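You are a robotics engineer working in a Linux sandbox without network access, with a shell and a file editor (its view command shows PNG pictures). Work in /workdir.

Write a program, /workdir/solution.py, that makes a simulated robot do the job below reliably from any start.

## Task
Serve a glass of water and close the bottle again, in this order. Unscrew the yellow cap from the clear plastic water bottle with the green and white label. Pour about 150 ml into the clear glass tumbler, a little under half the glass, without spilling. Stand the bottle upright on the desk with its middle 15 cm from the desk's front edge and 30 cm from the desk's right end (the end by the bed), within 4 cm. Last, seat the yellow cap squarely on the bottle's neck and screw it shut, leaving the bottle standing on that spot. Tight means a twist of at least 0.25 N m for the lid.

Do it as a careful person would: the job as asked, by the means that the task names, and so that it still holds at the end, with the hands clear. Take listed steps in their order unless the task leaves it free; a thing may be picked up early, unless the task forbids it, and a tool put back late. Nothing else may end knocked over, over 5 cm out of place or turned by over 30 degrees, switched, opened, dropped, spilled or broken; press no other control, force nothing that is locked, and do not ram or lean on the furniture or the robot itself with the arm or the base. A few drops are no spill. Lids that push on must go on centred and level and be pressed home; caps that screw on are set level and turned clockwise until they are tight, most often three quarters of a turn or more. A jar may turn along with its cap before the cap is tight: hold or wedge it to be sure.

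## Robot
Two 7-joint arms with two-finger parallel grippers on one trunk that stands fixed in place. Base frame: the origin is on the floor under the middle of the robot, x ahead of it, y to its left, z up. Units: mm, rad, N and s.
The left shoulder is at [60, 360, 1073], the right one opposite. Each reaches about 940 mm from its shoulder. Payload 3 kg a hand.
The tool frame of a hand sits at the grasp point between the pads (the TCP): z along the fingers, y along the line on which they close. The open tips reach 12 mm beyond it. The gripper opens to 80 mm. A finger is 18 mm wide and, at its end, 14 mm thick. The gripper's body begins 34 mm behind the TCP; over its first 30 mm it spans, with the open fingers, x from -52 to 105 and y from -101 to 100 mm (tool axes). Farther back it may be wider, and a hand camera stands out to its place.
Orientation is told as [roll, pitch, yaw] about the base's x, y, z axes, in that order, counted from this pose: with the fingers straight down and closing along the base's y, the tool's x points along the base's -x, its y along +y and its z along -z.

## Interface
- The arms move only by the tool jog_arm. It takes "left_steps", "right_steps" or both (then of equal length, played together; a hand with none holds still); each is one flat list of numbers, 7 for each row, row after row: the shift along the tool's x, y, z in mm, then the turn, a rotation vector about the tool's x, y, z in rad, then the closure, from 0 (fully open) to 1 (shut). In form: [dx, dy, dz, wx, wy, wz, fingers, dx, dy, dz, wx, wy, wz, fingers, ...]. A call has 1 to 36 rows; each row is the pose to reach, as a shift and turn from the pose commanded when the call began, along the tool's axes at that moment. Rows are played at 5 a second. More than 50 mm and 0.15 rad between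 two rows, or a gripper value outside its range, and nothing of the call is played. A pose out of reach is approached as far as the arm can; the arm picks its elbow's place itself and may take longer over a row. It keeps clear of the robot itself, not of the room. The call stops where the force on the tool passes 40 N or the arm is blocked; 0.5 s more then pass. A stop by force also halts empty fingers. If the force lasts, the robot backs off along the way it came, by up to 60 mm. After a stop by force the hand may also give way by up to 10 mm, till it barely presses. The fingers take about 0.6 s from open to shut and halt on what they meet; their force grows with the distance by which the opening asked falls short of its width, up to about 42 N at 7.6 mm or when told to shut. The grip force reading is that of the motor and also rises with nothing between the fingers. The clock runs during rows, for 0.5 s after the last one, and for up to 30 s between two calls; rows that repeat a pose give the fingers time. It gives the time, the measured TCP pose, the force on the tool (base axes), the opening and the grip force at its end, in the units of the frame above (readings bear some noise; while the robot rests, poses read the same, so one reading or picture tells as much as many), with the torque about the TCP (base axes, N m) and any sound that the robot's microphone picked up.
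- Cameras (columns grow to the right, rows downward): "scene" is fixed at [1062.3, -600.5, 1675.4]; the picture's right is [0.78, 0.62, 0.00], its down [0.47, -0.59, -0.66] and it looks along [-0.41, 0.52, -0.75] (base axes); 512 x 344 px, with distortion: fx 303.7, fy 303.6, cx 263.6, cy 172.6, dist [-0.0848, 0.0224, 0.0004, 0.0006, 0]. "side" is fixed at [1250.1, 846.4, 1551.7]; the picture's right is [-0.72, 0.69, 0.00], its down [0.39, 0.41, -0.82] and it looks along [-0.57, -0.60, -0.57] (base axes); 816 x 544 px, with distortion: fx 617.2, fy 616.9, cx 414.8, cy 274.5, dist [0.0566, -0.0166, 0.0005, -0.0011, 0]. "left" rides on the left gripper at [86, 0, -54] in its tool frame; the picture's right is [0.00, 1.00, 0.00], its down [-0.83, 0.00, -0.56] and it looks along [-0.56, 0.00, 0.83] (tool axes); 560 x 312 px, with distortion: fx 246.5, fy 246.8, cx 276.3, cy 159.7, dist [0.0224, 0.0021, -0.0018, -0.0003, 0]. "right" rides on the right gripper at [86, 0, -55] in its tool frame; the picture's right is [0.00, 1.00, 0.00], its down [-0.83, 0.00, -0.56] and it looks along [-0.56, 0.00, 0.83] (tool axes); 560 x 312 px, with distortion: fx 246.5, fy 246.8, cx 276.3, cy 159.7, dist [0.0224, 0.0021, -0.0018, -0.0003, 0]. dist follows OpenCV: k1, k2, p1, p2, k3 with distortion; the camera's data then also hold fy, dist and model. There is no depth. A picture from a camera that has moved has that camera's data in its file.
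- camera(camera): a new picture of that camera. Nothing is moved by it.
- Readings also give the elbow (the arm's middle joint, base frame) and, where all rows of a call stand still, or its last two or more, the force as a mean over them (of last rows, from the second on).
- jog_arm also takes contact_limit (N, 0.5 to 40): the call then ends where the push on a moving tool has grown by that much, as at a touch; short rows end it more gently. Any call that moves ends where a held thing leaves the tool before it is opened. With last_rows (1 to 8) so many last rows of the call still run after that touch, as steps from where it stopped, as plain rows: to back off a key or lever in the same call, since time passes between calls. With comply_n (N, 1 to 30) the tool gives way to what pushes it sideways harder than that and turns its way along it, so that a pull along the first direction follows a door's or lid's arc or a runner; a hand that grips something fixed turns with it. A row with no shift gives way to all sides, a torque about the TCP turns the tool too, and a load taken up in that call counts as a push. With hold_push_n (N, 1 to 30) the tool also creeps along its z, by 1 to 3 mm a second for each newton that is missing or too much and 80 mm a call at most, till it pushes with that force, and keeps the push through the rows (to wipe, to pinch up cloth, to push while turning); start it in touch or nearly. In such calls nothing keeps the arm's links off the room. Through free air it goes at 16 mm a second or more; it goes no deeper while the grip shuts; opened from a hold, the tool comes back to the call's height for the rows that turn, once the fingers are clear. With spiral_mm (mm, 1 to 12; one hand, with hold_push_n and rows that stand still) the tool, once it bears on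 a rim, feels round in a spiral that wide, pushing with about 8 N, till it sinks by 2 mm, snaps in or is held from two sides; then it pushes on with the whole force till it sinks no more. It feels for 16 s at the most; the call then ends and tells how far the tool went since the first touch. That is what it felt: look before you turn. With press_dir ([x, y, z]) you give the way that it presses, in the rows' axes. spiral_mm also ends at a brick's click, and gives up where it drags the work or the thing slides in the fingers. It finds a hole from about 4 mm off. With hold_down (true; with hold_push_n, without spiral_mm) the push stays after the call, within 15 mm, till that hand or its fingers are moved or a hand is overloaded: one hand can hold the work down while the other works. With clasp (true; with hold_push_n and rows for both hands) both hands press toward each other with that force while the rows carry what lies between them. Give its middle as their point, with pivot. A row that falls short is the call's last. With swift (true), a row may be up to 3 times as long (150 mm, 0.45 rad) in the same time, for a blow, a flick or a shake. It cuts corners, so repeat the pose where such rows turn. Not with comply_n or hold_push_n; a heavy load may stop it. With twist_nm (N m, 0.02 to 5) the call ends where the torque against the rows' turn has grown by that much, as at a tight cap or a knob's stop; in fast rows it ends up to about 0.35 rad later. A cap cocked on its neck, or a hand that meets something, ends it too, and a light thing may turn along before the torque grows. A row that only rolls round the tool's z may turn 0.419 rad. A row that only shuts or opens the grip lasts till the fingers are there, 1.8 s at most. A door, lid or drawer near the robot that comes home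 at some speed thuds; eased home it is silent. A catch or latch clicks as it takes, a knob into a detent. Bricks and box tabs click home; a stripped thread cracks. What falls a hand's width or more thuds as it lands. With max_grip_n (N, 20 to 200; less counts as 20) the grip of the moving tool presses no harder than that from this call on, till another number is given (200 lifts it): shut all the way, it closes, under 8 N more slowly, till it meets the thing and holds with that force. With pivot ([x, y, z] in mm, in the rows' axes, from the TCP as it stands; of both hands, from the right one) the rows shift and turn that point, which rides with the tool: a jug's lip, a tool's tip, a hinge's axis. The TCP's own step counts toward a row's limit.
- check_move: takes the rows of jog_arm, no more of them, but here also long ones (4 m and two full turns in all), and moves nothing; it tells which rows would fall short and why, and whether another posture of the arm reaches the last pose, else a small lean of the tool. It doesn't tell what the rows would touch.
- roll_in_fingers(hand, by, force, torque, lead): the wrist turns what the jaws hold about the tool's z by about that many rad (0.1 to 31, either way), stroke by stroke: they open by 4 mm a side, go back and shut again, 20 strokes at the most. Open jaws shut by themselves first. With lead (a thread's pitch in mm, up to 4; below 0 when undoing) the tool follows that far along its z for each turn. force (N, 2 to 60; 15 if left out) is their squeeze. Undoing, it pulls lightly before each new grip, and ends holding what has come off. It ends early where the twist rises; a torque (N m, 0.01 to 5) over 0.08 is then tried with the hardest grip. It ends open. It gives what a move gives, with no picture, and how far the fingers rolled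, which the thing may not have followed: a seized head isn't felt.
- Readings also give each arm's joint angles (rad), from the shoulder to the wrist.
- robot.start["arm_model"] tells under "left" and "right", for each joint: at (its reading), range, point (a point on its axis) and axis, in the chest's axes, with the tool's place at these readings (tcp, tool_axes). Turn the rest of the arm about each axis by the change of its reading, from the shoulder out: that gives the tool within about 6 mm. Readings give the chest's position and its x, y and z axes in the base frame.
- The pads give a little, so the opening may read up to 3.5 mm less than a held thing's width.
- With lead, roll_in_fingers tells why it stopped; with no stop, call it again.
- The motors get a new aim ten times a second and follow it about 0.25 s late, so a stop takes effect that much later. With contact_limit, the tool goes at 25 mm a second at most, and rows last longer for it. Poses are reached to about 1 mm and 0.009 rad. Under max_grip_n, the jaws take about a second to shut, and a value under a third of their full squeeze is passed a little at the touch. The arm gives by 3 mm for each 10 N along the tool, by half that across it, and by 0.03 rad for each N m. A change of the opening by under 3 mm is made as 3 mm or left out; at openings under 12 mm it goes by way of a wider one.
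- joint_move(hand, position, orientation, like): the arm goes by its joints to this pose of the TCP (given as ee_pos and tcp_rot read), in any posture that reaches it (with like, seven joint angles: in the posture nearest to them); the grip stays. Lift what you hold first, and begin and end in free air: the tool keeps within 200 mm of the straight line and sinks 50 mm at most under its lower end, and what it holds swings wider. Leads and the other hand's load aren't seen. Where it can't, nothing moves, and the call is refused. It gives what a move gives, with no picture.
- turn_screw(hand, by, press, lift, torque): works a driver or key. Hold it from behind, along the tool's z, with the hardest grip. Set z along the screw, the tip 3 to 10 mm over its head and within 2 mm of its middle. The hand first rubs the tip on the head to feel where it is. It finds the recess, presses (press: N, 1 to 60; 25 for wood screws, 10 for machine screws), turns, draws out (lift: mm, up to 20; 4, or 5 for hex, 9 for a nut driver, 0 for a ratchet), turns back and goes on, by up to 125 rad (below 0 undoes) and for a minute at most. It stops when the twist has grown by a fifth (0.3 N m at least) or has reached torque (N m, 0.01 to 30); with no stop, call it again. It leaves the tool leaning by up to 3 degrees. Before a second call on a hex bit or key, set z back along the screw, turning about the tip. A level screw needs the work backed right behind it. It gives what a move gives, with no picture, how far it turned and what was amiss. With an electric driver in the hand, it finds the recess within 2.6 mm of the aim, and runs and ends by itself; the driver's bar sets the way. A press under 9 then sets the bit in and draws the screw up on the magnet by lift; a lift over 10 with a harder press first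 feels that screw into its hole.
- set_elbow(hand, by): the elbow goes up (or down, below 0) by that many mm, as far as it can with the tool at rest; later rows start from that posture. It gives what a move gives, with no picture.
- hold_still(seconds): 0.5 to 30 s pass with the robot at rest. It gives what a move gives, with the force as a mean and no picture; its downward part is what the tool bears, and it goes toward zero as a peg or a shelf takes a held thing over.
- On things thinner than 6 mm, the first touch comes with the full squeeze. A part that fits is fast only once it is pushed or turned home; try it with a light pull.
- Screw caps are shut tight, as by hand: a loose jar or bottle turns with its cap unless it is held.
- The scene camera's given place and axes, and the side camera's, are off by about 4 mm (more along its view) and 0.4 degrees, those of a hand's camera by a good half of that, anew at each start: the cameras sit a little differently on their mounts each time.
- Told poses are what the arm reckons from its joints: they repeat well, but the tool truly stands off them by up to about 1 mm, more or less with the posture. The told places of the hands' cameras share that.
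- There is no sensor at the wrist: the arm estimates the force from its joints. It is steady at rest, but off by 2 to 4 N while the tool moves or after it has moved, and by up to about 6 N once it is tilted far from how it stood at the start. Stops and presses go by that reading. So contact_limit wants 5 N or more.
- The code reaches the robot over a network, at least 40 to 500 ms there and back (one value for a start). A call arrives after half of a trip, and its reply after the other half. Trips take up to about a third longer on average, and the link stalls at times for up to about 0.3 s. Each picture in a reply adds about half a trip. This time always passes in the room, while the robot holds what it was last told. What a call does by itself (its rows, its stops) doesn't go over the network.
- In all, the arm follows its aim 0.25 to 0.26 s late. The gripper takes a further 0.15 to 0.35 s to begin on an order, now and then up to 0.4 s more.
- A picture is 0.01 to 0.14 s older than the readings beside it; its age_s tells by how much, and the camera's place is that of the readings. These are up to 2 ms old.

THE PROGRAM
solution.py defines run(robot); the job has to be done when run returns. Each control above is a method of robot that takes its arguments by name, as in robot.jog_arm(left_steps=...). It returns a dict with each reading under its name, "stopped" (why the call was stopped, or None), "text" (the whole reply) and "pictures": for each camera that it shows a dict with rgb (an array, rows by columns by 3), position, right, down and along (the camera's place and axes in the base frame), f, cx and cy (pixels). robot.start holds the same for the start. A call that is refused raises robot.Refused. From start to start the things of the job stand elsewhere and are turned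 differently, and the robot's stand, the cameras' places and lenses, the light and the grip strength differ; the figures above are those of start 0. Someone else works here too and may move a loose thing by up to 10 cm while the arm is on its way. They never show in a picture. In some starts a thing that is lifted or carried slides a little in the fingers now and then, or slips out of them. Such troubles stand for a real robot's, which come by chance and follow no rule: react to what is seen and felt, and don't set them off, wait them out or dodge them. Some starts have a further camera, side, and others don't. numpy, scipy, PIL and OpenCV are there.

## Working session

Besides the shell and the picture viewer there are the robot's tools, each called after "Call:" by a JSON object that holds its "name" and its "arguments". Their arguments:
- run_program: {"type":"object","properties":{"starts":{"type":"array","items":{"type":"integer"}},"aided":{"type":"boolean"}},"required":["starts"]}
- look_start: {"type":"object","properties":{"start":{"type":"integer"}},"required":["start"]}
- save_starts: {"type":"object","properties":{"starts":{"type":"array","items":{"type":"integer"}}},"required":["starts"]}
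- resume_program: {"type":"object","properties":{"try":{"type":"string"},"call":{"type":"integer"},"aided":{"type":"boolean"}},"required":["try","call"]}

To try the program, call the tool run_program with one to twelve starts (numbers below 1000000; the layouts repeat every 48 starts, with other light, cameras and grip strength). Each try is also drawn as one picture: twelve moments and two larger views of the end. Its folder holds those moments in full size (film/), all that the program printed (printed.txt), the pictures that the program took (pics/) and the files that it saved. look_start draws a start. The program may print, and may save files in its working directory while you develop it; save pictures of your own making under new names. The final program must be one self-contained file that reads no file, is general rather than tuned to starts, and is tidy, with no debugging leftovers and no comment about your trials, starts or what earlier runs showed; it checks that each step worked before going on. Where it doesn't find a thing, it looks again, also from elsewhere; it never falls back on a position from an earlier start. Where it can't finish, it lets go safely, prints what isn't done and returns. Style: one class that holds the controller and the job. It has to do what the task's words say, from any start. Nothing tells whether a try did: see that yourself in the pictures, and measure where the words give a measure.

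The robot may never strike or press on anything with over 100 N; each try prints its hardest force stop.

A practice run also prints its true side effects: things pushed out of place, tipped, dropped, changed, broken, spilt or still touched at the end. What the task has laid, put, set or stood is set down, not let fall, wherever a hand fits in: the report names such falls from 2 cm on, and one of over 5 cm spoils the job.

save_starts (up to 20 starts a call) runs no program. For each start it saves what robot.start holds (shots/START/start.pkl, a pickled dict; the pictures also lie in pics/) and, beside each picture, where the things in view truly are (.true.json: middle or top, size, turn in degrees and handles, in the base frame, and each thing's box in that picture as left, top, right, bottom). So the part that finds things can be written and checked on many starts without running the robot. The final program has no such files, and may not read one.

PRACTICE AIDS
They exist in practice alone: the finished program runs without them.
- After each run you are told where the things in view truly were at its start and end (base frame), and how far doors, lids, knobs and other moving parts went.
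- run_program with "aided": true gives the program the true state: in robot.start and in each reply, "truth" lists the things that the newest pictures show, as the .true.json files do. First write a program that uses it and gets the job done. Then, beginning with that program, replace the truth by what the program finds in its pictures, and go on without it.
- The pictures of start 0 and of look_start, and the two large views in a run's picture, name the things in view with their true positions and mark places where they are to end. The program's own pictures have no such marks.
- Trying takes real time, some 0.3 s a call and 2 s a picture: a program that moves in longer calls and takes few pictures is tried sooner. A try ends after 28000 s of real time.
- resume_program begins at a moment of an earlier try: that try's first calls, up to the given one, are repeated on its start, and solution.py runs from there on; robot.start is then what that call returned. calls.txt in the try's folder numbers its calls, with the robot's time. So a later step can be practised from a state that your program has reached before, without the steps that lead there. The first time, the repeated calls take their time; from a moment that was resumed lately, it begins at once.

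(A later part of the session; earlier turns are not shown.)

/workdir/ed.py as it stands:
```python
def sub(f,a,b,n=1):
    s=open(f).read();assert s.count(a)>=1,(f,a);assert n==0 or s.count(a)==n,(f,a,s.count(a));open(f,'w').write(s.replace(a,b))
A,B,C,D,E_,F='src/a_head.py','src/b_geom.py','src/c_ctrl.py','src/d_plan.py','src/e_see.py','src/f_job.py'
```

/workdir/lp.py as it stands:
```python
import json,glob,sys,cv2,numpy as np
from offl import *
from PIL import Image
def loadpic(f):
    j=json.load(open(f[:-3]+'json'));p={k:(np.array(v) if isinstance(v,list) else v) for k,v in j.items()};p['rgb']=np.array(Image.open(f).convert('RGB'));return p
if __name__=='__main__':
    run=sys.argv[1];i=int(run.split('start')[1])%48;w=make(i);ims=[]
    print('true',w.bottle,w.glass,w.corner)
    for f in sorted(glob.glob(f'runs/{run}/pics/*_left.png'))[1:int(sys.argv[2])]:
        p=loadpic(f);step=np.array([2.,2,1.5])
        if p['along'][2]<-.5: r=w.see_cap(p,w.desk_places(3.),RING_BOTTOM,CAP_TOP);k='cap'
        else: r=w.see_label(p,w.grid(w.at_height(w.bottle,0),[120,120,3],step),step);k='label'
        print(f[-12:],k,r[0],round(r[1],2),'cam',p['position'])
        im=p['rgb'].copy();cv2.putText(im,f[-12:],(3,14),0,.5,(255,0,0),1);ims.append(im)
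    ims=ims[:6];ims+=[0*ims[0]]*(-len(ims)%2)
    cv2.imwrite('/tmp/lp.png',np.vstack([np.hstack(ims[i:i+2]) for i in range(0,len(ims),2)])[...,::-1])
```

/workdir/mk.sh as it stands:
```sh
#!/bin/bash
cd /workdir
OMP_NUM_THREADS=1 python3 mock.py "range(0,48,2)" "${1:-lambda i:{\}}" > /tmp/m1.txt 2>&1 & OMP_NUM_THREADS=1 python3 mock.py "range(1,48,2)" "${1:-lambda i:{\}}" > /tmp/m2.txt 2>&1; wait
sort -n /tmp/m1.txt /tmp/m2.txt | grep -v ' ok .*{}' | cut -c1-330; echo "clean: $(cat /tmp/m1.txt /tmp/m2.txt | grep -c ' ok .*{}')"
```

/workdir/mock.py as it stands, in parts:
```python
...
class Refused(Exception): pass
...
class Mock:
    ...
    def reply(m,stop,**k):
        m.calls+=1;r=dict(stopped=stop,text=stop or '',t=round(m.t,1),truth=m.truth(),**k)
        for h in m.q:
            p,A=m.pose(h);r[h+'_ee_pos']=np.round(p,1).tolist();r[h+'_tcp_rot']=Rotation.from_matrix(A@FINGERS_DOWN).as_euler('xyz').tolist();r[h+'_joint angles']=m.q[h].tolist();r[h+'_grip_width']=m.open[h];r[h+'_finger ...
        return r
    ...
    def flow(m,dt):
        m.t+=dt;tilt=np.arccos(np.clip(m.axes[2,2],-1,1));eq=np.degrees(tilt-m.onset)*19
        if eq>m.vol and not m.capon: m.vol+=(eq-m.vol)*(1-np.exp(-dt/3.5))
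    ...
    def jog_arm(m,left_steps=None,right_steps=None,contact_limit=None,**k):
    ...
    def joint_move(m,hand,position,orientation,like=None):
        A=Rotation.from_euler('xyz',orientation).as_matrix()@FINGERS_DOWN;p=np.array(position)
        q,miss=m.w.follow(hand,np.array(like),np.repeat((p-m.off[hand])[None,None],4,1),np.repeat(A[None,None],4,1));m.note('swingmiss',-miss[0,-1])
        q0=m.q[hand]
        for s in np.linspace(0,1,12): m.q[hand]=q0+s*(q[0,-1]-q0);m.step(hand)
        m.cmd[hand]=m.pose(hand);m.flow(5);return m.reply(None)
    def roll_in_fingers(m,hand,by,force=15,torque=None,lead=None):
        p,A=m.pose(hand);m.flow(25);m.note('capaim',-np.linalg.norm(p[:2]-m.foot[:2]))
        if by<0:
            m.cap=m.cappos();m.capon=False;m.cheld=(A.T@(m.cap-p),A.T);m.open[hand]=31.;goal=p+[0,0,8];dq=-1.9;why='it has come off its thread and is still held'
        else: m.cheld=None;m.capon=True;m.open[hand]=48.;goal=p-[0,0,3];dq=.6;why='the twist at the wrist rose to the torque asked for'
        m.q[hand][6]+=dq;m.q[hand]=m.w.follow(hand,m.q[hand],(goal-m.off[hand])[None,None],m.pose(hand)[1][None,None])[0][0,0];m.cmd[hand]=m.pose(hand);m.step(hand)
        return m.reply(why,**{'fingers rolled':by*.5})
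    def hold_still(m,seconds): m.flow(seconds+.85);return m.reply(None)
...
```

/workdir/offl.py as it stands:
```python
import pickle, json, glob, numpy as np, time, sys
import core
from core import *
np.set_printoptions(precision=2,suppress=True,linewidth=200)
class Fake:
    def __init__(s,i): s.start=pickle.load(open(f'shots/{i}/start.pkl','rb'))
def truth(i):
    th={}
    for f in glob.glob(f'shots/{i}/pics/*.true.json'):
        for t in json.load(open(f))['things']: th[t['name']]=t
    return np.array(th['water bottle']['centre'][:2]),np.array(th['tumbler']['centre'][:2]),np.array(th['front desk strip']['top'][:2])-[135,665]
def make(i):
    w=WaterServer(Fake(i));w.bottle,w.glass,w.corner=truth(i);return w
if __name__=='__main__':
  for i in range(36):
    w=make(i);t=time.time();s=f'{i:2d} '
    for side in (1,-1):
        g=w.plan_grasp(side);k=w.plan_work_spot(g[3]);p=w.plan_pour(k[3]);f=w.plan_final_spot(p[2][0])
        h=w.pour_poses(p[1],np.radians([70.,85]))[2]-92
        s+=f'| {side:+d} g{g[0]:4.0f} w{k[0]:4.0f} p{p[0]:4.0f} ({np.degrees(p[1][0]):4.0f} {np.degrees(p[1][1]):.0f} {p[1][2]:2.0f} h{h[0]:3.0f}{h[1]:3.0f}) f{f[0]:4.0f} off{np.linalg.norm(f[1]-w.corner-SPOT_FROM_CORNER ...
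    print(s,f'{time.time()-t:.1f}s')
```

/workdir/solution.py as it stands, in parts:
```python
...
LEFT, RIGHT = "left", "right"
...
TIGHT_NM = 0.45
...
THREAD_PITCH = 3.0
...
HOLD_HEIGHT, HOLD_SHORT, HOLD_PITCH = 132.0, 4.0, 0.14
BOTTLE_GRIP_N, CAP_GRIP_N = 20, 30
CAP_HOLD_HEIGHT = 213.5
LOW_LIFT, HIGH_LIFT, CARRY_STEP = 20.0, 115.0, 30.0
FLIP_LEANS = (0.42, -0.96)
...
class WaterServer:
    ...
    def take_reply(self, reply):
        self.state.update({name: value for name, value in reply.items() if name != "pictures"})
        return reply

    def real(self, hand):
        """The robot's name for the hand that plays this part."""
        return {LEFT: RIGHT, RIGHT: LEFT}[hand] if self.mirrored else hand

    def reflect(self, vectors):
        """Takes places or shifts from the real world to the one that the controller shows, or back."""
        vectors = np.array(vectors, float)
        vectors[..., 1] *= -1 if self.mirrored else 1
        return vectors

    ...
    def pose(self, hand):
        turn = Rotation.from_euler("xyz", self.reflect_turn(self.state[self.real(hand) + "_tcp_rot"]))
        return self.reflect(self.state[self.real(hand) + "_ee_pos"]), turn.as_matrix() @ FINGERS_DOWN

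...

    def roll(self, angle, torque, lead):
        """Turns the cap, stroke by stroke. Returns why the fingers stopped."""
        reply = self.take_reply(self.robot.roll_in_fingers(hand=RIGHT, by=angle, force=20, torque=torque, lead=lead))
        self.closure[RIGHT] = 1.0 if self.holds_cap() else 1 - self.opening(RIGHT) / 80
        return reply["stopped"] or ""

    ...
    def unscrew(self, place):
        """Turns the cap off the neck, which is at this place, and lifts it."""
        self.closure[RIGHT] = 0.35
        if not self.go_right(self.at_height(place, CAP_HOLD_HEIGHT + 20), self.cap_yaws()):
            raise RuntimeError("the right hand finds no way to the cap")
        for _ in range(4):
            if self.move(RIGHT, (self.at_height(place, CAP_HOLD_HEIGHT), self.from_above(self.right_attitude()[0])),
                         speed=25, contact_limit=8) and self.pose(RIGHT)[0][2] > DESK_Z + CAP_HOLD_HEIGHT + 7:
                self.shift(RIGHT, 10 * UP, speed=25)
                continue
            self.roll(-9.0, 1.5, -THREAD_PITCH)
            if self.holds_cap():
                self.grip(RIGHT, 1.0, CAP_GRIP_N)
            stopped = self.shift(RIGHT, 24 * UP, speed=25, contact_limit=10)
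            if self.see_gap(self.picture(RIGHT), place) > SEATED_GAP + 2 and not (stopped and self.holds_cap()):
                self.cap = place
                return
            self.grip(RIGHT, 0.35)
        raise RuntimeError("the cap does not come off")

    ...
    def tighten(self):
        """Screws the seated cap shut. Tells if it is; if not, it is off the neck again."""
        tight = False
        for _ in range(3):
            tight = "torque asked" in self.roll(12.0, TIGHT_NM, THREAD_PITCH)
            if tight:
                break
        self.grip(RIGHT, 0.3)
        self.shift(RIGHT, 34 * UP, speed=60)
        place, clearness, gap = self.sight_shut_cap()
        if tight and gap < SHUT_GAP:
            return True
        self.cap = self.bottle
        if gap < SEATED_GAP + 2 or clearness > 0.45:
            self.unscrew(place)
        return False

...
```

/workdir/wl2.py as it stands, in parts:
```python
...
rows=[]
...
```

```bash
cd /workdir && cat mock.py; ls runs | tail -40
```

```text
"""kinematic stand-in for the robot: checks flow, reach and clearances; no physics, no real pictures"""
import os, pickle, numpy as np, sys, time, traceback, importlib
from scipy.spatial.transform import Rotation
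import core
from core import *
from offl import truth
class Refused(Exception): pass
def synth(i):
    r=np.random.default_rng(i)
    while True:
        c=np.array([r.choice([570,620,670.]),r.choice([-530,-480,-430.])]);b=c+[r.uniform(26,240),r.uniform(520,1015)];g=c+[r.uniform(30,260),r.uniform(150,830)]
        if np.linalg.norm(b-g)>125 and np.linalg.norm(g-c-[150,300])>98: return b,g,c
class Mock:
    Refused=Refused
    def __init__(m,i,events=None):
        m.start=pickle.load(open(f'shots/{i%48}/start.pkl','rb'));m.w=w=WaterServer(m)
        m.rng=np.random.default_rng(i+int(os.environ.get('SEED',0)));m.limp=False;m.bottle,w.glass,w.corner=truth(i) if i<48 else synth(i);m.bottle=m.bottle.astype(float)
        m.q={h:w.joints(h) for h in(LEFT,RIGHT)};m.cmd={h:w.pose(h) for h in m.q};m.open={h:80. for h in m.q}
        m.off={h:w.pose(h)[0]-w.links(h,m.q[h])[3] for h in m.q}
        m.t=0;m.calls=0;m.foot=w.at_height(m.bottle,0);m.axes=np.eye(3);m.bh=LEFT;m.bheld=None;m.cheld=None;m.capon=True;m.cap=None;m.capaxes=np.eye(3)
        m.worst={};m.bias={h:m.rng.normal(0,2,3)*[1,1,0] for h in m.q};m.vol=0;m.onset=np.radians(77);m.events=events or {};m.notes=[]
        m.start.update(m.reply(None))
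    def pose(m,h):
        f,_,_,t=m.w.links(h,m.q[h]);return t+m.off[h],f[6]
    def cappos(m): return m.foot+m.axes[:,2]*210 if m.capon else m.cap
    def truth(m):
        tl=lambda A:round(np.degrees(np.arccos(np.clip(A[2,2],-1,1))))
        return [dict(name='water bottle',centre=list(m.foot+m.axes[:,2]*106.5),tilt=tl(m.axes)),dict(name='tumbler',centre=[*m.w.glass,826.],tilt=0),dict(name='lid',centre=list(m.cappos()),tilt=tl(m.axes if m.capon else m.capaxes)),dict(name='front desk strip',top=[*(m.w.corner+[135,665]),780])]
    def reply(m,stop,**k):
        m.calls+=1;r=dict(stopped=stop,text=stop or '',t=round(m.t,1),truth=m.truth(),**k)
        for h in m.q:
            p,A=m.pose(h);r[h+'_ee_pos']=np.round(p,1).tolist();r[h+'_tcp_rot']=Rotation.from_matrix(A@FINGERS_DOWN).as_euler('xyz').tolist();r[h+'_joint angles']=m.q[h].tolist();r[h+'_grip_width']=m.open[h];r[h+'_finger_force']=0;r[h+'_contact_force']=[0,0,0];r[h+'_mean force']=[0,0,m.vol/102]
        return r
    def note(m,k,v):
        if v<m.worst.get(k,(1e9,))[0]:
            f=sys._getframe();names=[]
            while f: names.append(f.f_code.co_name);f=f.f_back
            m.worst[k]=(round(float(v)),'<'.join([n for n in names if n not in('note','step','jog_arm','play','move','travel','glide','shift','serve','run','<module>','go','joint_move','swing','f')][:2]))
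    def step(m,h):
        w=m.w;p,A=m.pose(h)
        if h==m.bh and m.bheld and not m.capon and not m.cheld and m.cap is not None: m.note('capnear',np.linalg.norm(m.cap[:2]-m.foot[:2]))
        if h==m.bh and m.bheld: m.foot=p+A@m.bheld[0];m.axes=A@m.bheld[1];m.axes[2,2]>.999 and m.note('bedge',m.foot[0]-w.corner[0])
        if h==RIGHT and m.cheld: m.cap=p+A@m.cheld[0];m.capaxes=A@m.cheld[1];m.note('capedge',(m.cap[:2]-w.corner).min());m.note('capglass',np.linalg.norm(m.cap[:2]-w.glass))
        B=w.arm_balls(h,m.q[h]);B[:,:3]+=m.off[h];o=RIGHT if h==LEFT else LEFT;O=w.arm_balls(o,m.q[o]);O[:,:3]+=m.off[o];bb=w.placed(BOTTLE_BALLS,m.foot,m.axes)
        m.note(h[0]+'desk',w.gap_to_desk(B));m.note(h[0]+'glass',w.gap_to_glass(B));m.note('arms',w.gap_between(B,O));m.note('bglass',w.gap_to_glass(bb))
        m.note(h[0]+'bottle',w.gap_between(np.delete(B,[28,29,30,31],0),bb))
    def flow(m,dt):
        m.t+=dt;tilt=np.arccos(np.clip(m.axes[2,2],-1,1));eq=np.degrees(tilt-m.onset)*19
        if eq>m.vol and not m.capon: m.vol+=(eq-m.vol)*(1-np.exp(-dt/3.5))
    def fingers(m,h,c):
        p,A=m.pose(h);want=80*(1-c)
        if not m.bheld and abs(A[2,2])<.3 and p[2]<950: m.bh=h
        if h==m.bh:
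            if m.limp and c>.9: return
            m.limp=False
            near=np.linalg.norm(np.cross(p-m.foot,m.axes[:,2]))<14
            if want<60 and (m.bheld or near): m.bheld=m.bheld or (A.T@(m.foot-p),A.T@m.axes);m.open[h]=58.;return
            if m.bheld: m.bheld=None;m.note('drop',780-m.foot[2]);m.foot[2]=780;m.axes=np.eye(3)
        if not(h==LEFT and not m.capon and False):
            near=np.linalg.norm(p-m.cappos())<15 and h==RIGHT
            if want<32 and near:
                if not m.capon: m.cheld=m.cheld or (A.T@(m.cap-p),A.T@m.capaxes)
                m.open[h]=30.7;return
            if h==RIGHT and m.cheld:
                m.cheld=None;m.note('capdrop',786.5-m.cap[2]);m.cap[2]=786.5
                if abs(m.capaxes[2,2])>.6: m.capaxes=np.diag([1.,1,1] if m.capaxes[2,2]>0 else [1.,-1,-1])
        m.open[h]=want
    def jog_arm(m,left_steps=None,right_steps=None,contact_limit=None,**k):
        h=LEFT if left_steps else RIGHT;rows=np.array(left_steps or right_steps).reshape(-1,7);assert len(rows)<=36
        p0,A0=m.cmd[h];P=p0+rows[:,:3]@A0.T;AA=A0@Rotation.from_rotvec(rows[:,3:6]).as_matrix();pp,pa=p0,A0;stop=None
        for p,A in zip(P,AA):
            if np.linalg.norm(p-pp)>50.01 or Rotation.from_matrix(A@pa.T).magnitude()>.1501: raise Refused('row too long')
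            pp,pa=p,A
        for n,(p,A,c) in enumerate(zip(P,AA,rows[:,6])):
            q,miss=m.w.follow(h,m.q[h],(p-m.off[h])[None,None],A[None,None]);m.q[h]=q[0,0];m.note(h[0]+'miss',-miss[0,0]);m.cmd[h]=(p,A);m.step(h);m.fingers(h,c);m.flow(.2)
            if contact_limit and (h==m.bh and m.bheld and m.foot[2]<779.5 or h==RIGHT and (p[2]<792.5 or m.cheld and np.linalg.norm(m.cap[:2]-m.foot[:2])<20 and m.cap[2]<993.5)): stop='the force on the tool changed by as much as was asked';break
            stop=m.event(h)
            if 'block' in m.events and m.calls>=m.events['block'] and n>=len(P)//2 and len(P)>5: m.events.pop('block');stop='the arm is blocked';m.notes.append(f'blocked {h} in '+'<'.join(f.name for f in traceback.extract_stack()[::-1][2:7] if f.name not in('f','move')))
            if stop: break
        m.flow(.9);return m.reply(stop)
    def event(m,h):
        e=m.events
        if h==RIGHT and m.cheld and 'cap' in e:
            e['cap'][0]-=1
            if e['cap'][0]<0:
                _,d,flip=e.pop('cap');m.cheld=None;m.cap=np.append(m.cap[:2]+d,786.5);m.capaxes=np.diag([1.,flip,flip]);m.open[h]=5.;m.notes.append(f'cap fell at {m.cap[:2].round()}');return 'the held thing left the tool'
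        if h==m.bh and m.bheld and 'bottle' in e and m.foot[2]>790 and m.axes[2,2]>.99:
            e['bottle']-=1
            if e['bottle']<0: e.pop('bottle');m.bheld=None;m.foot[2]=780;m.open[h]=51.;m.limp=True;m.notes.append('bottle fell')
        if h==m.bh and m.bheld and 'slide' in e and m.foot[2]>795 and m.axes[2,2]>.99:
            e['slide']-=1
            if e['slide']<0: e.pop('slide');m.bheld=(m.bheld[0]-7*m.bheld[1][:,2],m.bheld[1]);m.notes.append('slid')
        if h==m.bh and m.bheld and 'near' in e and m.foot[2]>795 and m.axes[2,2]>.99 and not m.capon and np.linalg.norm(m.foot[:2]-m.w.glass)<e['near'][0] and m.vol>=e['near'][1]:
            e.pop('near');m.bheld=(m.bheld[0]-7*m.bheld[1][:,2],m.bheld[1]);m.notes.append('slid')
        if h==m.bh and m.bheld and 'glass' in e:
            e['glass'][0]-=1
            if e['glass'][0]<0:
                d=e.pop('glass')[1];g=m.w.glass+d
                if np.linalg.norm(g-m.foot[:2])>150 and 45<g[0]-m.w.corner[0]<240 and np.linalg.norm(g-m.w.corner-SPOT_FROM_CORNER)>100: m.w.glass=g;m.notes.append('glass moved')
    def joint_move(m,hand,position,orientation,like=None):
        A=Rotation.from_euler('xyz',orientation).as_matrix()@FINGERS_DOWN;p=np.array(position)
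        q,miss=m.w.follow(hand,np.array(like),np.repeat((p-m.off[hand])[None,None],4,1),np.repeat(A[None,None],4,1));m.note('swingmiss',-miss[0,-1])
        q0=m.q[hand]
        for s in np.linspace(0,1,12): m.q[hand]=q0+s*(q[0,-1]-q0);m.step(hand)
        m.cmd[hand]=m.pose(hand);m.flow(5);return m.reply(None)
    def roll_in_fingers(m,hand,by,force=15,torque=None,lead=None):
        p,A=m.pose(hand);m.flow(25);m.note('capaim',-np.linalg.norm(p[:2]-m.foot[:2]))
        if by<0:
            m.cap=m.cappos();m.capon=False;m.cheld=(A.T@(m.cap-p),A.T);m.open[hand]=31.;goal=p+[0,0,8];dq=-1.9;why='it has come off its thread and is still held'
        else: m.cheld=None;m.capon=True;m.open[hand]=48.;goal=p-[0,0,3];dq=.6;why='the twist at the wrist rose to the torque asked for'
        m.q[hand][6]+=dq;m.q[hand]=m.w.follow(hand,m.q[hand],(goal-m.off[hand])[None,None],m.pose(hand)[1][None,None])[0][0,0];m.cmd[hand]=m.pose(hand);m.step(hand)
        return m.reply(why,**{'fingers rolled':by*.5})
    def hold_still(m,seconds): m.flow(seconds+.85);return m.reply(None)
    def camera(m,camera):
        m.flow(.35);p,A=m.pose(camera if camera in m.q else RIGHT)
        pic=dict(rgb=np.zeros((8,8,3),np.uint8),position=p+A@[86,0,-55],right=A@[0,1,0],down=A@[-.83,0,-.56],along=A@[-.56,0,.83],f=246.5,cx=276.,cy=160.)
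        pic['A']=A;pic['hand']=camera;pic['true']=pic['position'].copy();pic['position']=pic['position']+A@m.bias[camera];return dict(m.reply(None),pictures={camera:pic})

def seeing(m,cls):
    def vis(s,p,P):
        u,v=s.project(p,s.reflect(P))
        if not(8<u<552 and 8<v<304 and (s.reflect(P)-p['position'])@p['along']>20): return False
        if p['hand']==s.real(RIGHT):
            ray=P+np.linspace(0,1,40)[:,None]*(p['true']-P);ray=ray[np.linalg.norm(ray-P,axis=1)>45]
            if len(ray) and m.w.gap_between(np.column_stack([ray,np.zeros(len(ray))]),np.vstack([m.w.arm_balls(s.real(LEFT),m.q[s.real(LEFT)]),m.w.placed(BOTTLE_BALLS,m.foot,m.axes)]))<0: return False
        return True
    def found(s,p,P,places,tol=5):
        x=s.reflect(P)[:2]+(p['position']-s.reflect(p['true']))[:2]+m.rng.normal(0,.4,2)
        return (x,.85) if vis(s,p,P) and np.linalg.norm(places[:,:2]-x,axis=1).min()<tol else (places[m.rng.integers(len(places)),:2],.2)
    class T(cls):
        def see_corner(s,p): return m.w.corner+6+m.rng.normal(0,3,2),.9
        def see_glass(s,ps,places):
            def one(p):
                x=s.reflect(m.w.glass)+(p['position']-s.reflect(p['true']))[:2]+m.rng.normal(0,.4,2);sh=np.mean([vis(s,p,P) for P in m.w.at_height(m.w.glass+38*m.w.way(np.arange(12)*np.pi/6),92)])
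                return (x,.75*sh) if sh>.3 and np.linalg.norm(places-x,axis=1).min()<5 else (places[m.rng.integers(len(places))],.2)
            return max(map(one,ps),key=lambda r:r[1])
        def see_cap(s,p,places,bottom,top):
            c=m.cappos();return found(s,p,c,places) if (c[2]>900)==(bottom>100) and not m.cheld else (places[0],.1)
        def see_ring(s,p,g): return found(s,p,m.foot+m.axes[:,2]*201,g[None],20)
        def see_hollow(s,p,pl): return m.capaxes[2,2]<0
        def see_gap(s,p,pl): return 0. if m.capon else min(12,m.cap[2]-989.5) if m.cheld and np.linalg.norm(m.cap[:2]-m.foot[:2])<8 else 12.
        def sight_held_bottle(s,*a):
            s.picture(LEFT);f,A=s.held_bottle(*s.pose(LEFT));d=(s.reflect(m.foot)-f)@A-[0,0,s.slide]+[6,(s.reflect(m.bias[s.real(LEFT)])-s.mount_error[LEFT,s.mirrored])[1],0];return d,.8 if abs(d[2])<12 else .2
        def see_label(s,p,feet,step,whole):
            x,c=found(s,p,m.foot+[0,0,65],feet);return np.append(x,780),c
        def far_wall(s,*a): return np.zeros((len(LEVELS),1,3))
        def water_level(s,*a): return np.interp(m.vol,[s.volume(h) for h in range(11,90)],range(11,90))+m.rng.normal(0,1) if m.vol>8 else 0.
        def picture(s,c,tag=None): return WaterServer.picture(s,c)
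    return T
if __name__=='__main__':
    import io,contextlib
    os.makedirs('/tmp/mock',exist_ok=True)
    ev=eval(sys.argv[2]) if len(sys.argv)>2 else (lambda i:{})
    for i in eval(sys.argv[1]):
        src=open('core.py').read()+open('dev1.py').read().replace("open('log.txt'",f"open('/tmp/mock/log{i}.txt'").replace('class Traced(Base)','class Traced(SEE(Base))')
        m=Mock(i,ev(i));t=time.time();S=dict(SEE=lambda c:seeing(m,c));exec(compile(src,'solution.py','exec'),S)
        w=S['Traced'](m);out=io.StringIO()
        try:
            with contextlib.redirect_stdout(out): w.serve()
            res='ok' if w.steps_done==4 and m.capon and not m.bheld and 'shows' not in out.getvalue() else 'FAIL';m.notes.append(out.getvalue().replace('\n',' '))
        except Exception as e: res='FAIL '+repr(e)+' @'+'<'.join(f'{f.name}:{f.lineno}' for f in traceback.extract_tb(e.__traceback__)[::-1][:4])
        m.note('off',-np.linalg.norm(m.foot[:2]-m.w.corner-SPOT_FROM_CORNER));m.note('vol',-abs(m.vol-150))
        lim=dict(capnear=70,ldesk=3,rdesk=-3,lglass=3,rglass=3,arms=9,bglass=5,lbottle=-6,rbottle=-6 if any(k[1] and v.any() for k,v in w.mount_error.items()) else 2,lmiss=-2,rmiss=-2,swingmiss=-2,capedge=20,capglass=40,drop=-4,capdrop=-14,capaim=-4,off=-32,vol=-18,bedge=-20)
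        print(i,res,*((m.w.corner,(m.bottle-m.w.corner).round(),(m.w.glass-m.w.corner).round()) if i>47 else ()),f't={m.t:.0f} calls={m.calls} cpu={time.time()-t:.0f} vol={m.vol:.0f} off={-m.worst["off"][0]}',{k:v for k,v in m.worst.items() if v[0]<lim[k]},*m.notes,flush=True)
037_start168
038_start168
039_start168
040_start168
041_start168
042_start168
043_start168
044_start168
044_start192
044_start195
044_start196
044_start198
044_start200
044_start203
044_start204
044_start206
044_start211
044_start216
044_start234
045_start211
046_start211
047_start211
048_start193
048_start194
048_start197
048_start199
048_start202
048_start207
048_start209
048_start213
048_start228
048_start229
048_start230
048_start236
049_start199
050_start199
051_start199
052_start199
053_start199
054_start199
```

```bash
cd /workdir && ls runs/054_start199 && cat runs/054_start199/printed.txt | cut -c1-300; cat runs/048_start199/printed.txt | cut -c1-300; sed -n 50,66p runs/048_start199/calls.txt | cut -c1-260; cat dev1.py | head -60; grep -n "self.robot\." src/*.py | cut -c1-200
```

```text
calls.txt
film
film.png
printed.txt
solution.py
start t 90.2 L 58.0 15.5 R [676.7, 87.2, 994.2] 52.1 | None None None | [677.0, 88.0, 887.0] 124.0 0 [677.0, 88.0, 990.0] 124.0
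roll -9.0 t 114.6 L 57.4 15.6 R [677.6, 86.9, 1002.9] 30.8 | -6.632 3 it has come off its thread and is still held | [677.0, 87.0, 887.0] 132.0 0 [677.0, 87.0, 999.0] 143.0
Trouble: the controller broke the call off; the robot may have moved.
Trouble: the bottle is not to be seen.
Trouble: the bottle is not to be seen.
Not done: unscrewing the cap, pouring the water, standing the bottle on its spot, screwing the cap shut.
50 81.7 s jog_arm
51 83.5 s jog_arm
52 83.6 s camera
53 87.1 s jog_arm
54 87.2 s camera
55 88.8 s jog_arm
56 90.2 s jog_arm
57 147.3 s jog_arm
58 151.3 s jog_arm
59 152.5 s jog_arm
60 157.1 s jog_arm
61 160.7 s joint_move
62 162.7 s jog_arm
63 162.8 s camera
64 165.4 s jog_arm
65 165.5 s camera
66 167.9 s jog_arm
import pickle, sys, traceback
np.set_printoptions(precision=2,suppress=True,linewidth=200)
LOG=open('log.txt','w')
def log(*a): print(*a,file=LOG,flush=True)
def short(v):
    if isinstance(v,tuple): return '('+', '.join(short(x) for x in v)+')'
    if isinstance(v,(float,np.floating)): return f'{v:.2f}'
    if isinstance(v,np.ndarray): return str(np.round(v,1)) if v.size<8 else '..'
    if isinstance(v,(list,dict)) or callable(v): return '..'
    return str(v)[:70]
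class Base(WaterServer):
    def __init__(s,robot):
        s.truth={};s.n=0;s.depth=0;super().__init__(robot)
    def take_reply(s,r):
        for t in (r.get('truth') or []):
            o=s.truth.get(t['name'])
            if o and t['name']=='tumbler' and np.linalg.norm(np.subtract(o['centre'],t['centre']))>1.8: log('!! GLASS MOVED',o['centre'],t['centre'],s.state.get('t'))
            s.truth[t['name']]=t
        x=' | '.join(l for l in r['text'].split('\n') if not l.startswith(('left_','right_','chest','t:','left joints','right joints','taken')))
        if x and 't' in r: log('   >> t',r['t'],x.replace('; the commanded pose now lies on the row\'s line, as far along as the tool got','').replace('; the commanded pose is now the measured one','')[:230],'L',r['left_ee_pos'],r['left_grip_width'],'R',r['right_ee_pos'],r['right_grip_width'])
        return super().take_reply(r)
    def picture(s,c,tag=None):
        p=super().picture(c);tag=tag or sys._getframe(1).f_code.co_name;s.n+=1
        pickle.dump(dict(pic=p,st={k:v for k,v in s.state.items() if k not in('text','truth','arm_model')},truth={k:v for k,v in s.truth.items() if k in('water bottle','tumbler','lid','front desk strip')},slide=s.slide,hold=s.held_bottle(*s.pose(LEFT)),own={k:getattr(s,k) for k in('mirrored','glass','bottle','cap','corner','level','poured','tilt','first_hold')},err={k:v.copy() for k,v in s.mount_error.items()}),open(f'{s.n:03d}_{tag}_{c}.pkl','wb'))
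        return p
    def tip_back(s):
        t=s.tilt;super().tip_back()
        if t: s.picture(RIGHT,'after')
    def tc(s,n): return s.reflect(s.truth[n]['centre'])
    def tell(s,name):
        T=s.truth
        if name=='see_glass' and 'tumbler' in T: return f"true {T['tumbler']['centre'][:2]}"
        if name in('see_cap','see_gap') and 'lid' in T: return f"true {T['lid']['centre']} {T['lid']['tilt']}"
        if name in('sight_bottle','see_ring') and 'water bottle' in T: return f"true {T['water bottle']['centre']} {T['water bottle']['tilt']}"+(f" lid {T['lid']['centre']}" if name=='see_ring' else f" own {np.round(s.bottle,1)}")
        if name=='sight_held_bottle':
            f,A=s.held_bottle(*s.pose(LEFT));return f"open {s.opening(LEFT)}"+(f" true {np.round(A.T@(s.tc('water bottle')-f)-[0,0,106.5+s.slide],1)} {T['water bottle']['tilt']}" if 'water bottle' in T else '')
        if name=='water_level': return f"tilt {np.degrees(s.tilt):.1f} poured {s.poured:.0f}"
        if name=='centre_over_cap': return f"err {s.mount_error[RIGHT,False]}"
        if name in('meter','pour'): return f"poured {s.poured:.0f} level {s.level} {s.volume(s.level):.0f}"
        return ''
def traced(name):
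    def f(s,*a,**k):
        big=not name.startswith(('see_','sight_','water_','plan_'))
        if big: log('  '*s.depth+f"{name} t={s.state['t']}",*map(short,a));s.depth+=1
        try: r=getattr(super(Traced,s),name)(*a,**k)
        finally: s.depth-=big
        x=s.tell(name)
        if not big or r is not None or x: log('  '*s.depth+f"#{s.n} {name} ->",short(r),x)
        return r
    return f
class Traced(Base): pass
for _n in 'see_corner see_glass see_cap see_ring see_gap see_hollow sight_bottle sight_held_bottle water_level plan_grasp plan_pour plan_stand find_glass find_cap centre_over_cap take_bottle set_down regrip carry unscrew put_cap_down pick_cap turn_cap_over lay_cap_aside seat_cap tighten meter pour stand_on_spot close_bottle survey change_hands clear_left clear_right park_right'.split(): setattr(Traced,_n,traced(_n))
def close_look(s):
    if s.steps_done<4: return
    s.park_right();s.raise_left()
    if s.glass[1]>60: s.swap_parts();s.raise_left()
    for e in (0.3,0.45,0.65):
        if s.go_to_view(s.glass,50,e,190): s.picture(RIGHT,'final');break
def run(robot):
    try: s=Traced(robot);s.serve();print('end',s.steps_done,round(s.poured),s.level);close_look(s)
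src/c_ctrl.py:40:        return self.take_reply(self.robot.jog_arm(**{self.real(hand) + "_steps": rows.ravel().tolist()}, **options))
src/c_ctrl.py:92:        reply = self.take_reply(self.robot.joint_move(hand=self.real(hand), position=self.reflect(pose[0]).tolist(),
src/c_ctrl.py:99:        reply = self.take_reply(self.robot.roll_in_fingers(hand=RIGHT, by=angle, force=20, torque=torque, lead=lead))
src/c_ctrl.py:110:        picture = dict(self.take_reply(self.robot.camera(camera=self.real(hand)))["pictures"][self.real(hand)])
src/f_job.py:611:        except (RuntimeError, ValueError, IndexError, self.robot.Refused) as trouble:
```

```bash
cd /workdir && cat wl2.py; cat build.py
```

```text
from lp import *
rows=[]
for run in sorted(glob.glob(sys.argv[1])):
    i=int(run.split('start')[1])%48;w=make(i);g=w.glass.copy()
    best=None
    for hand in ('right','left'):
        F=sorted(glob.glob(f'{run}/pics/*_{hand}.png'));P=[np.array(json.load(open(f[:-3]+'json'))['position']) for f in F]
        for k in range(5,len(F)):
            if all(np.linalg.norm(P[k]-P[k-j])<1 for j in range(1,6)) and (best is None or F[k][-13:]>best[-13:] or True): best=F[k]
    p=loadpic(best)
    u,v=w.project(p,w.at_height(g,50)).astype(int);k=w.pixels_per_mm(p,g,50)
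    a,b=int(58*k),int(72*k);S=150/a
    im=np.pad(p['rgb'],((100,100),(100,100),(0,0)))[v+100-b:v+100+b,u+100-a:u+100+a]
    im=cv2.resize(im,None,fx=S,fy=S,interpolation=cv2.INTER_CUBIC)
    im=(255*(im/255.)**0.7).astype(np.uint8)
    lev=55.5;rad=np.interp(lev,[WELL_FLOOR,GLASS_HEIGHT],WELL_RADII)
    for rr,ll,col in ((rad,lev,(255,0,0)),(GLASS_RIM,92,(0,255,0))):
      for q in w.arcs(p,g[None],rr,ll,np.arange(0,360,24))[0]: cv2.circle(im,tuple(np.round((q-[u-a,v-b]+.5)*S-.5).astype(int)),1,col,-1)
    im=cv2.resize(np.ascontiguousarray(im[::-1,::-1]),(300,372))
    cv2.putText(im,run[5:],(3,14),0,.5,(255,0,0),1);rows.append(im)
n=4;rows+=[0*rows[0]]*(-len(rows)%n)
cv2.imwrite('/tmp/af.png',np.vstack([np.hstack(rows[i:i+n]) for i in range(0,len(rows),n)])[...,::-1])
import sys
parts=['a_head','b_geom','c_ctrl','d_plan','e_see','f_job']
import os
src=''.join(open(f'src/{p}.py').read() for p in parts if os.path.exists(f'src/{p}.py'))
open('core.py','w').write(src)
open('solution.py','w').write(src+''.join('\n\n'+open(f).read() for f in sys.argv[1:]))
```

```bash
cd /workdir && cat > /tmp/e.py <<'EOF'
from ed import *
sub(C,'''    def real(self, hand):
''','''    def command(self, control, **arguments):
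        """Calls a control that moves. If the call is refused or broken off, it counts as stopped."""
        try:
            return self.take_reply(control(**arguments))
        except self.robot.Refused as refusal:
            return self.take_reply(dict(self.robot.hold_still(seconds=0.5), stopped=str(refusal)))

    def real(self, hand):
''')
sub(C,'''        return self.take_reply(self.robot.jog_arm(**{self.real(hand) + "_steps": rows.ravel().tolist()}, **options))
''','''        return self.command(self.robot.jog_arm, **{self.real(hand) + "_steps": rows.ravel().tolist()}, **options)
''')
sub(C,'''        reply = self.take_reply(self.robot.joint_move(hand=self.real(hand), position=self.reflect(pose[0]).tolist(),
                                                      orientation=orientation.tolist(), like=posture.tolist()))
''','''        reply = self.command(self.robot.joint_move, hand=self.real(hand), position=self.reflect(pose[0]).tolist(),
                             orientation=orientation.tolist(), like=posture.tolist())
''')
sub(C,'''    def roll(self, angle, torque, lead):
''','''    def roll(self, angle, force, torque, lead):
''')
sub(C,'''        reply = self.take_reply(self.robot.roll_in_fingers(hand=RIGHT, by=angle, force=20, torque=torque, lead=lead))
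''','''        reply = self.command(self.robot.roll_in_fingers, hand=RIGHT, by=angle, force=force, torque=torque, lead=lead)
''')
sub(A,'''BOTTLE_GRIP_N, CAP_GRIP_N = 20, 30
''','''BOTTLE_GRIP_N, CAP_GRIP_N = 20, 30
UNSCREW_GRIP_N, SCREW_GRIP_N = 36, 20
''')
sub(F,'self.roll(-9.0, 1.5, -THREAD_PITCH)','self.roll(-9.0, UNSCREW_GRIP_N, 1.5, -THREAD_PITCH)')
sub(F,'self.roll(12.0, TIGHT_NM, THREAD_PITCH)','self.roll(12.0, SCREW_GRIP_N, TIGHT_NM, THREAD_PITCH)')
EOF
PYTHONPATH=. python3 /tmp/e.py && python3 build.py && awk 'length>120' solution.py && time ./mk.sh; cp solution.py final_v5.py; python3 wl2.py 'runs/048_start[12][09][2-8]' ; ls -la /tmp/af.png
```

```text
19 ok t=224 calls=134 cpu=3 vol=146 off=2 {'arms': (8, 'command<jog')} 
42 ok t=249 calls=150 cpu=3 vol=144 off=4 {'bedge': (-23, 'command<jog')} 
clean: 46
-rw-r--r-- 1 agent agent 664213 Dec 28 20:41 /tmp/af.png
real	1m21.099s
user	2m34.502s
sys	0m1.812s
```

```bash
cd /workdir && python3 - <<'EOF'
s=open('mock.py').read()
if "'broken'" not in s:
    s=s.replace("""        return m.reply(why,**{'fingers rolled':by*.5})""","""        if m.events.get('broken')==('off' if by<0 else 'shut'): m.events.pop('broken');m.notes.append('broken off');raise Refused('the controller broke the call off')
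        return m.reply(why,**{'fingers rolled':by*.5})""")
    s=s.replace("""        p,A=m.pose(hand);m.flow(25);""","""        if m.events.get('broken')==('early' if by<0 else 'early2'): m.events.pop('broken');m.notes.append('broken off');m.open[hand]=39.;raise Refused('the controller broke the call off')
        p,A=m.pose(hand);m.flow(25);""")
    open('mock.py','w').write(s)
EOF
./mk.sh "lambda i:dict(broken=['off','shut','early','early2'][i//2%4])"; grep -c 'broken off' /tmp/m1.txt /tmp/m2.txt; grep -c Trouble /tmp/m1.txt /tmp/m2.txt; python3 build.py; cmp solution.py final_v5.py
```

```text
19 ok t=251 calls=135 cpu=3 vol=146 off=2 {'arms': (8, 'command<jog')} broken off 
42 ok t=277 calls=151 cpu=3 vol=144 off=4 {'bedge': (-23, 'command<jog')} broken off 
clean: 46
/tmp/m1.txt:24
/tmp/m2.txt:24
/tmp/m1.txt:0
/tmp/m2.txt:0
```

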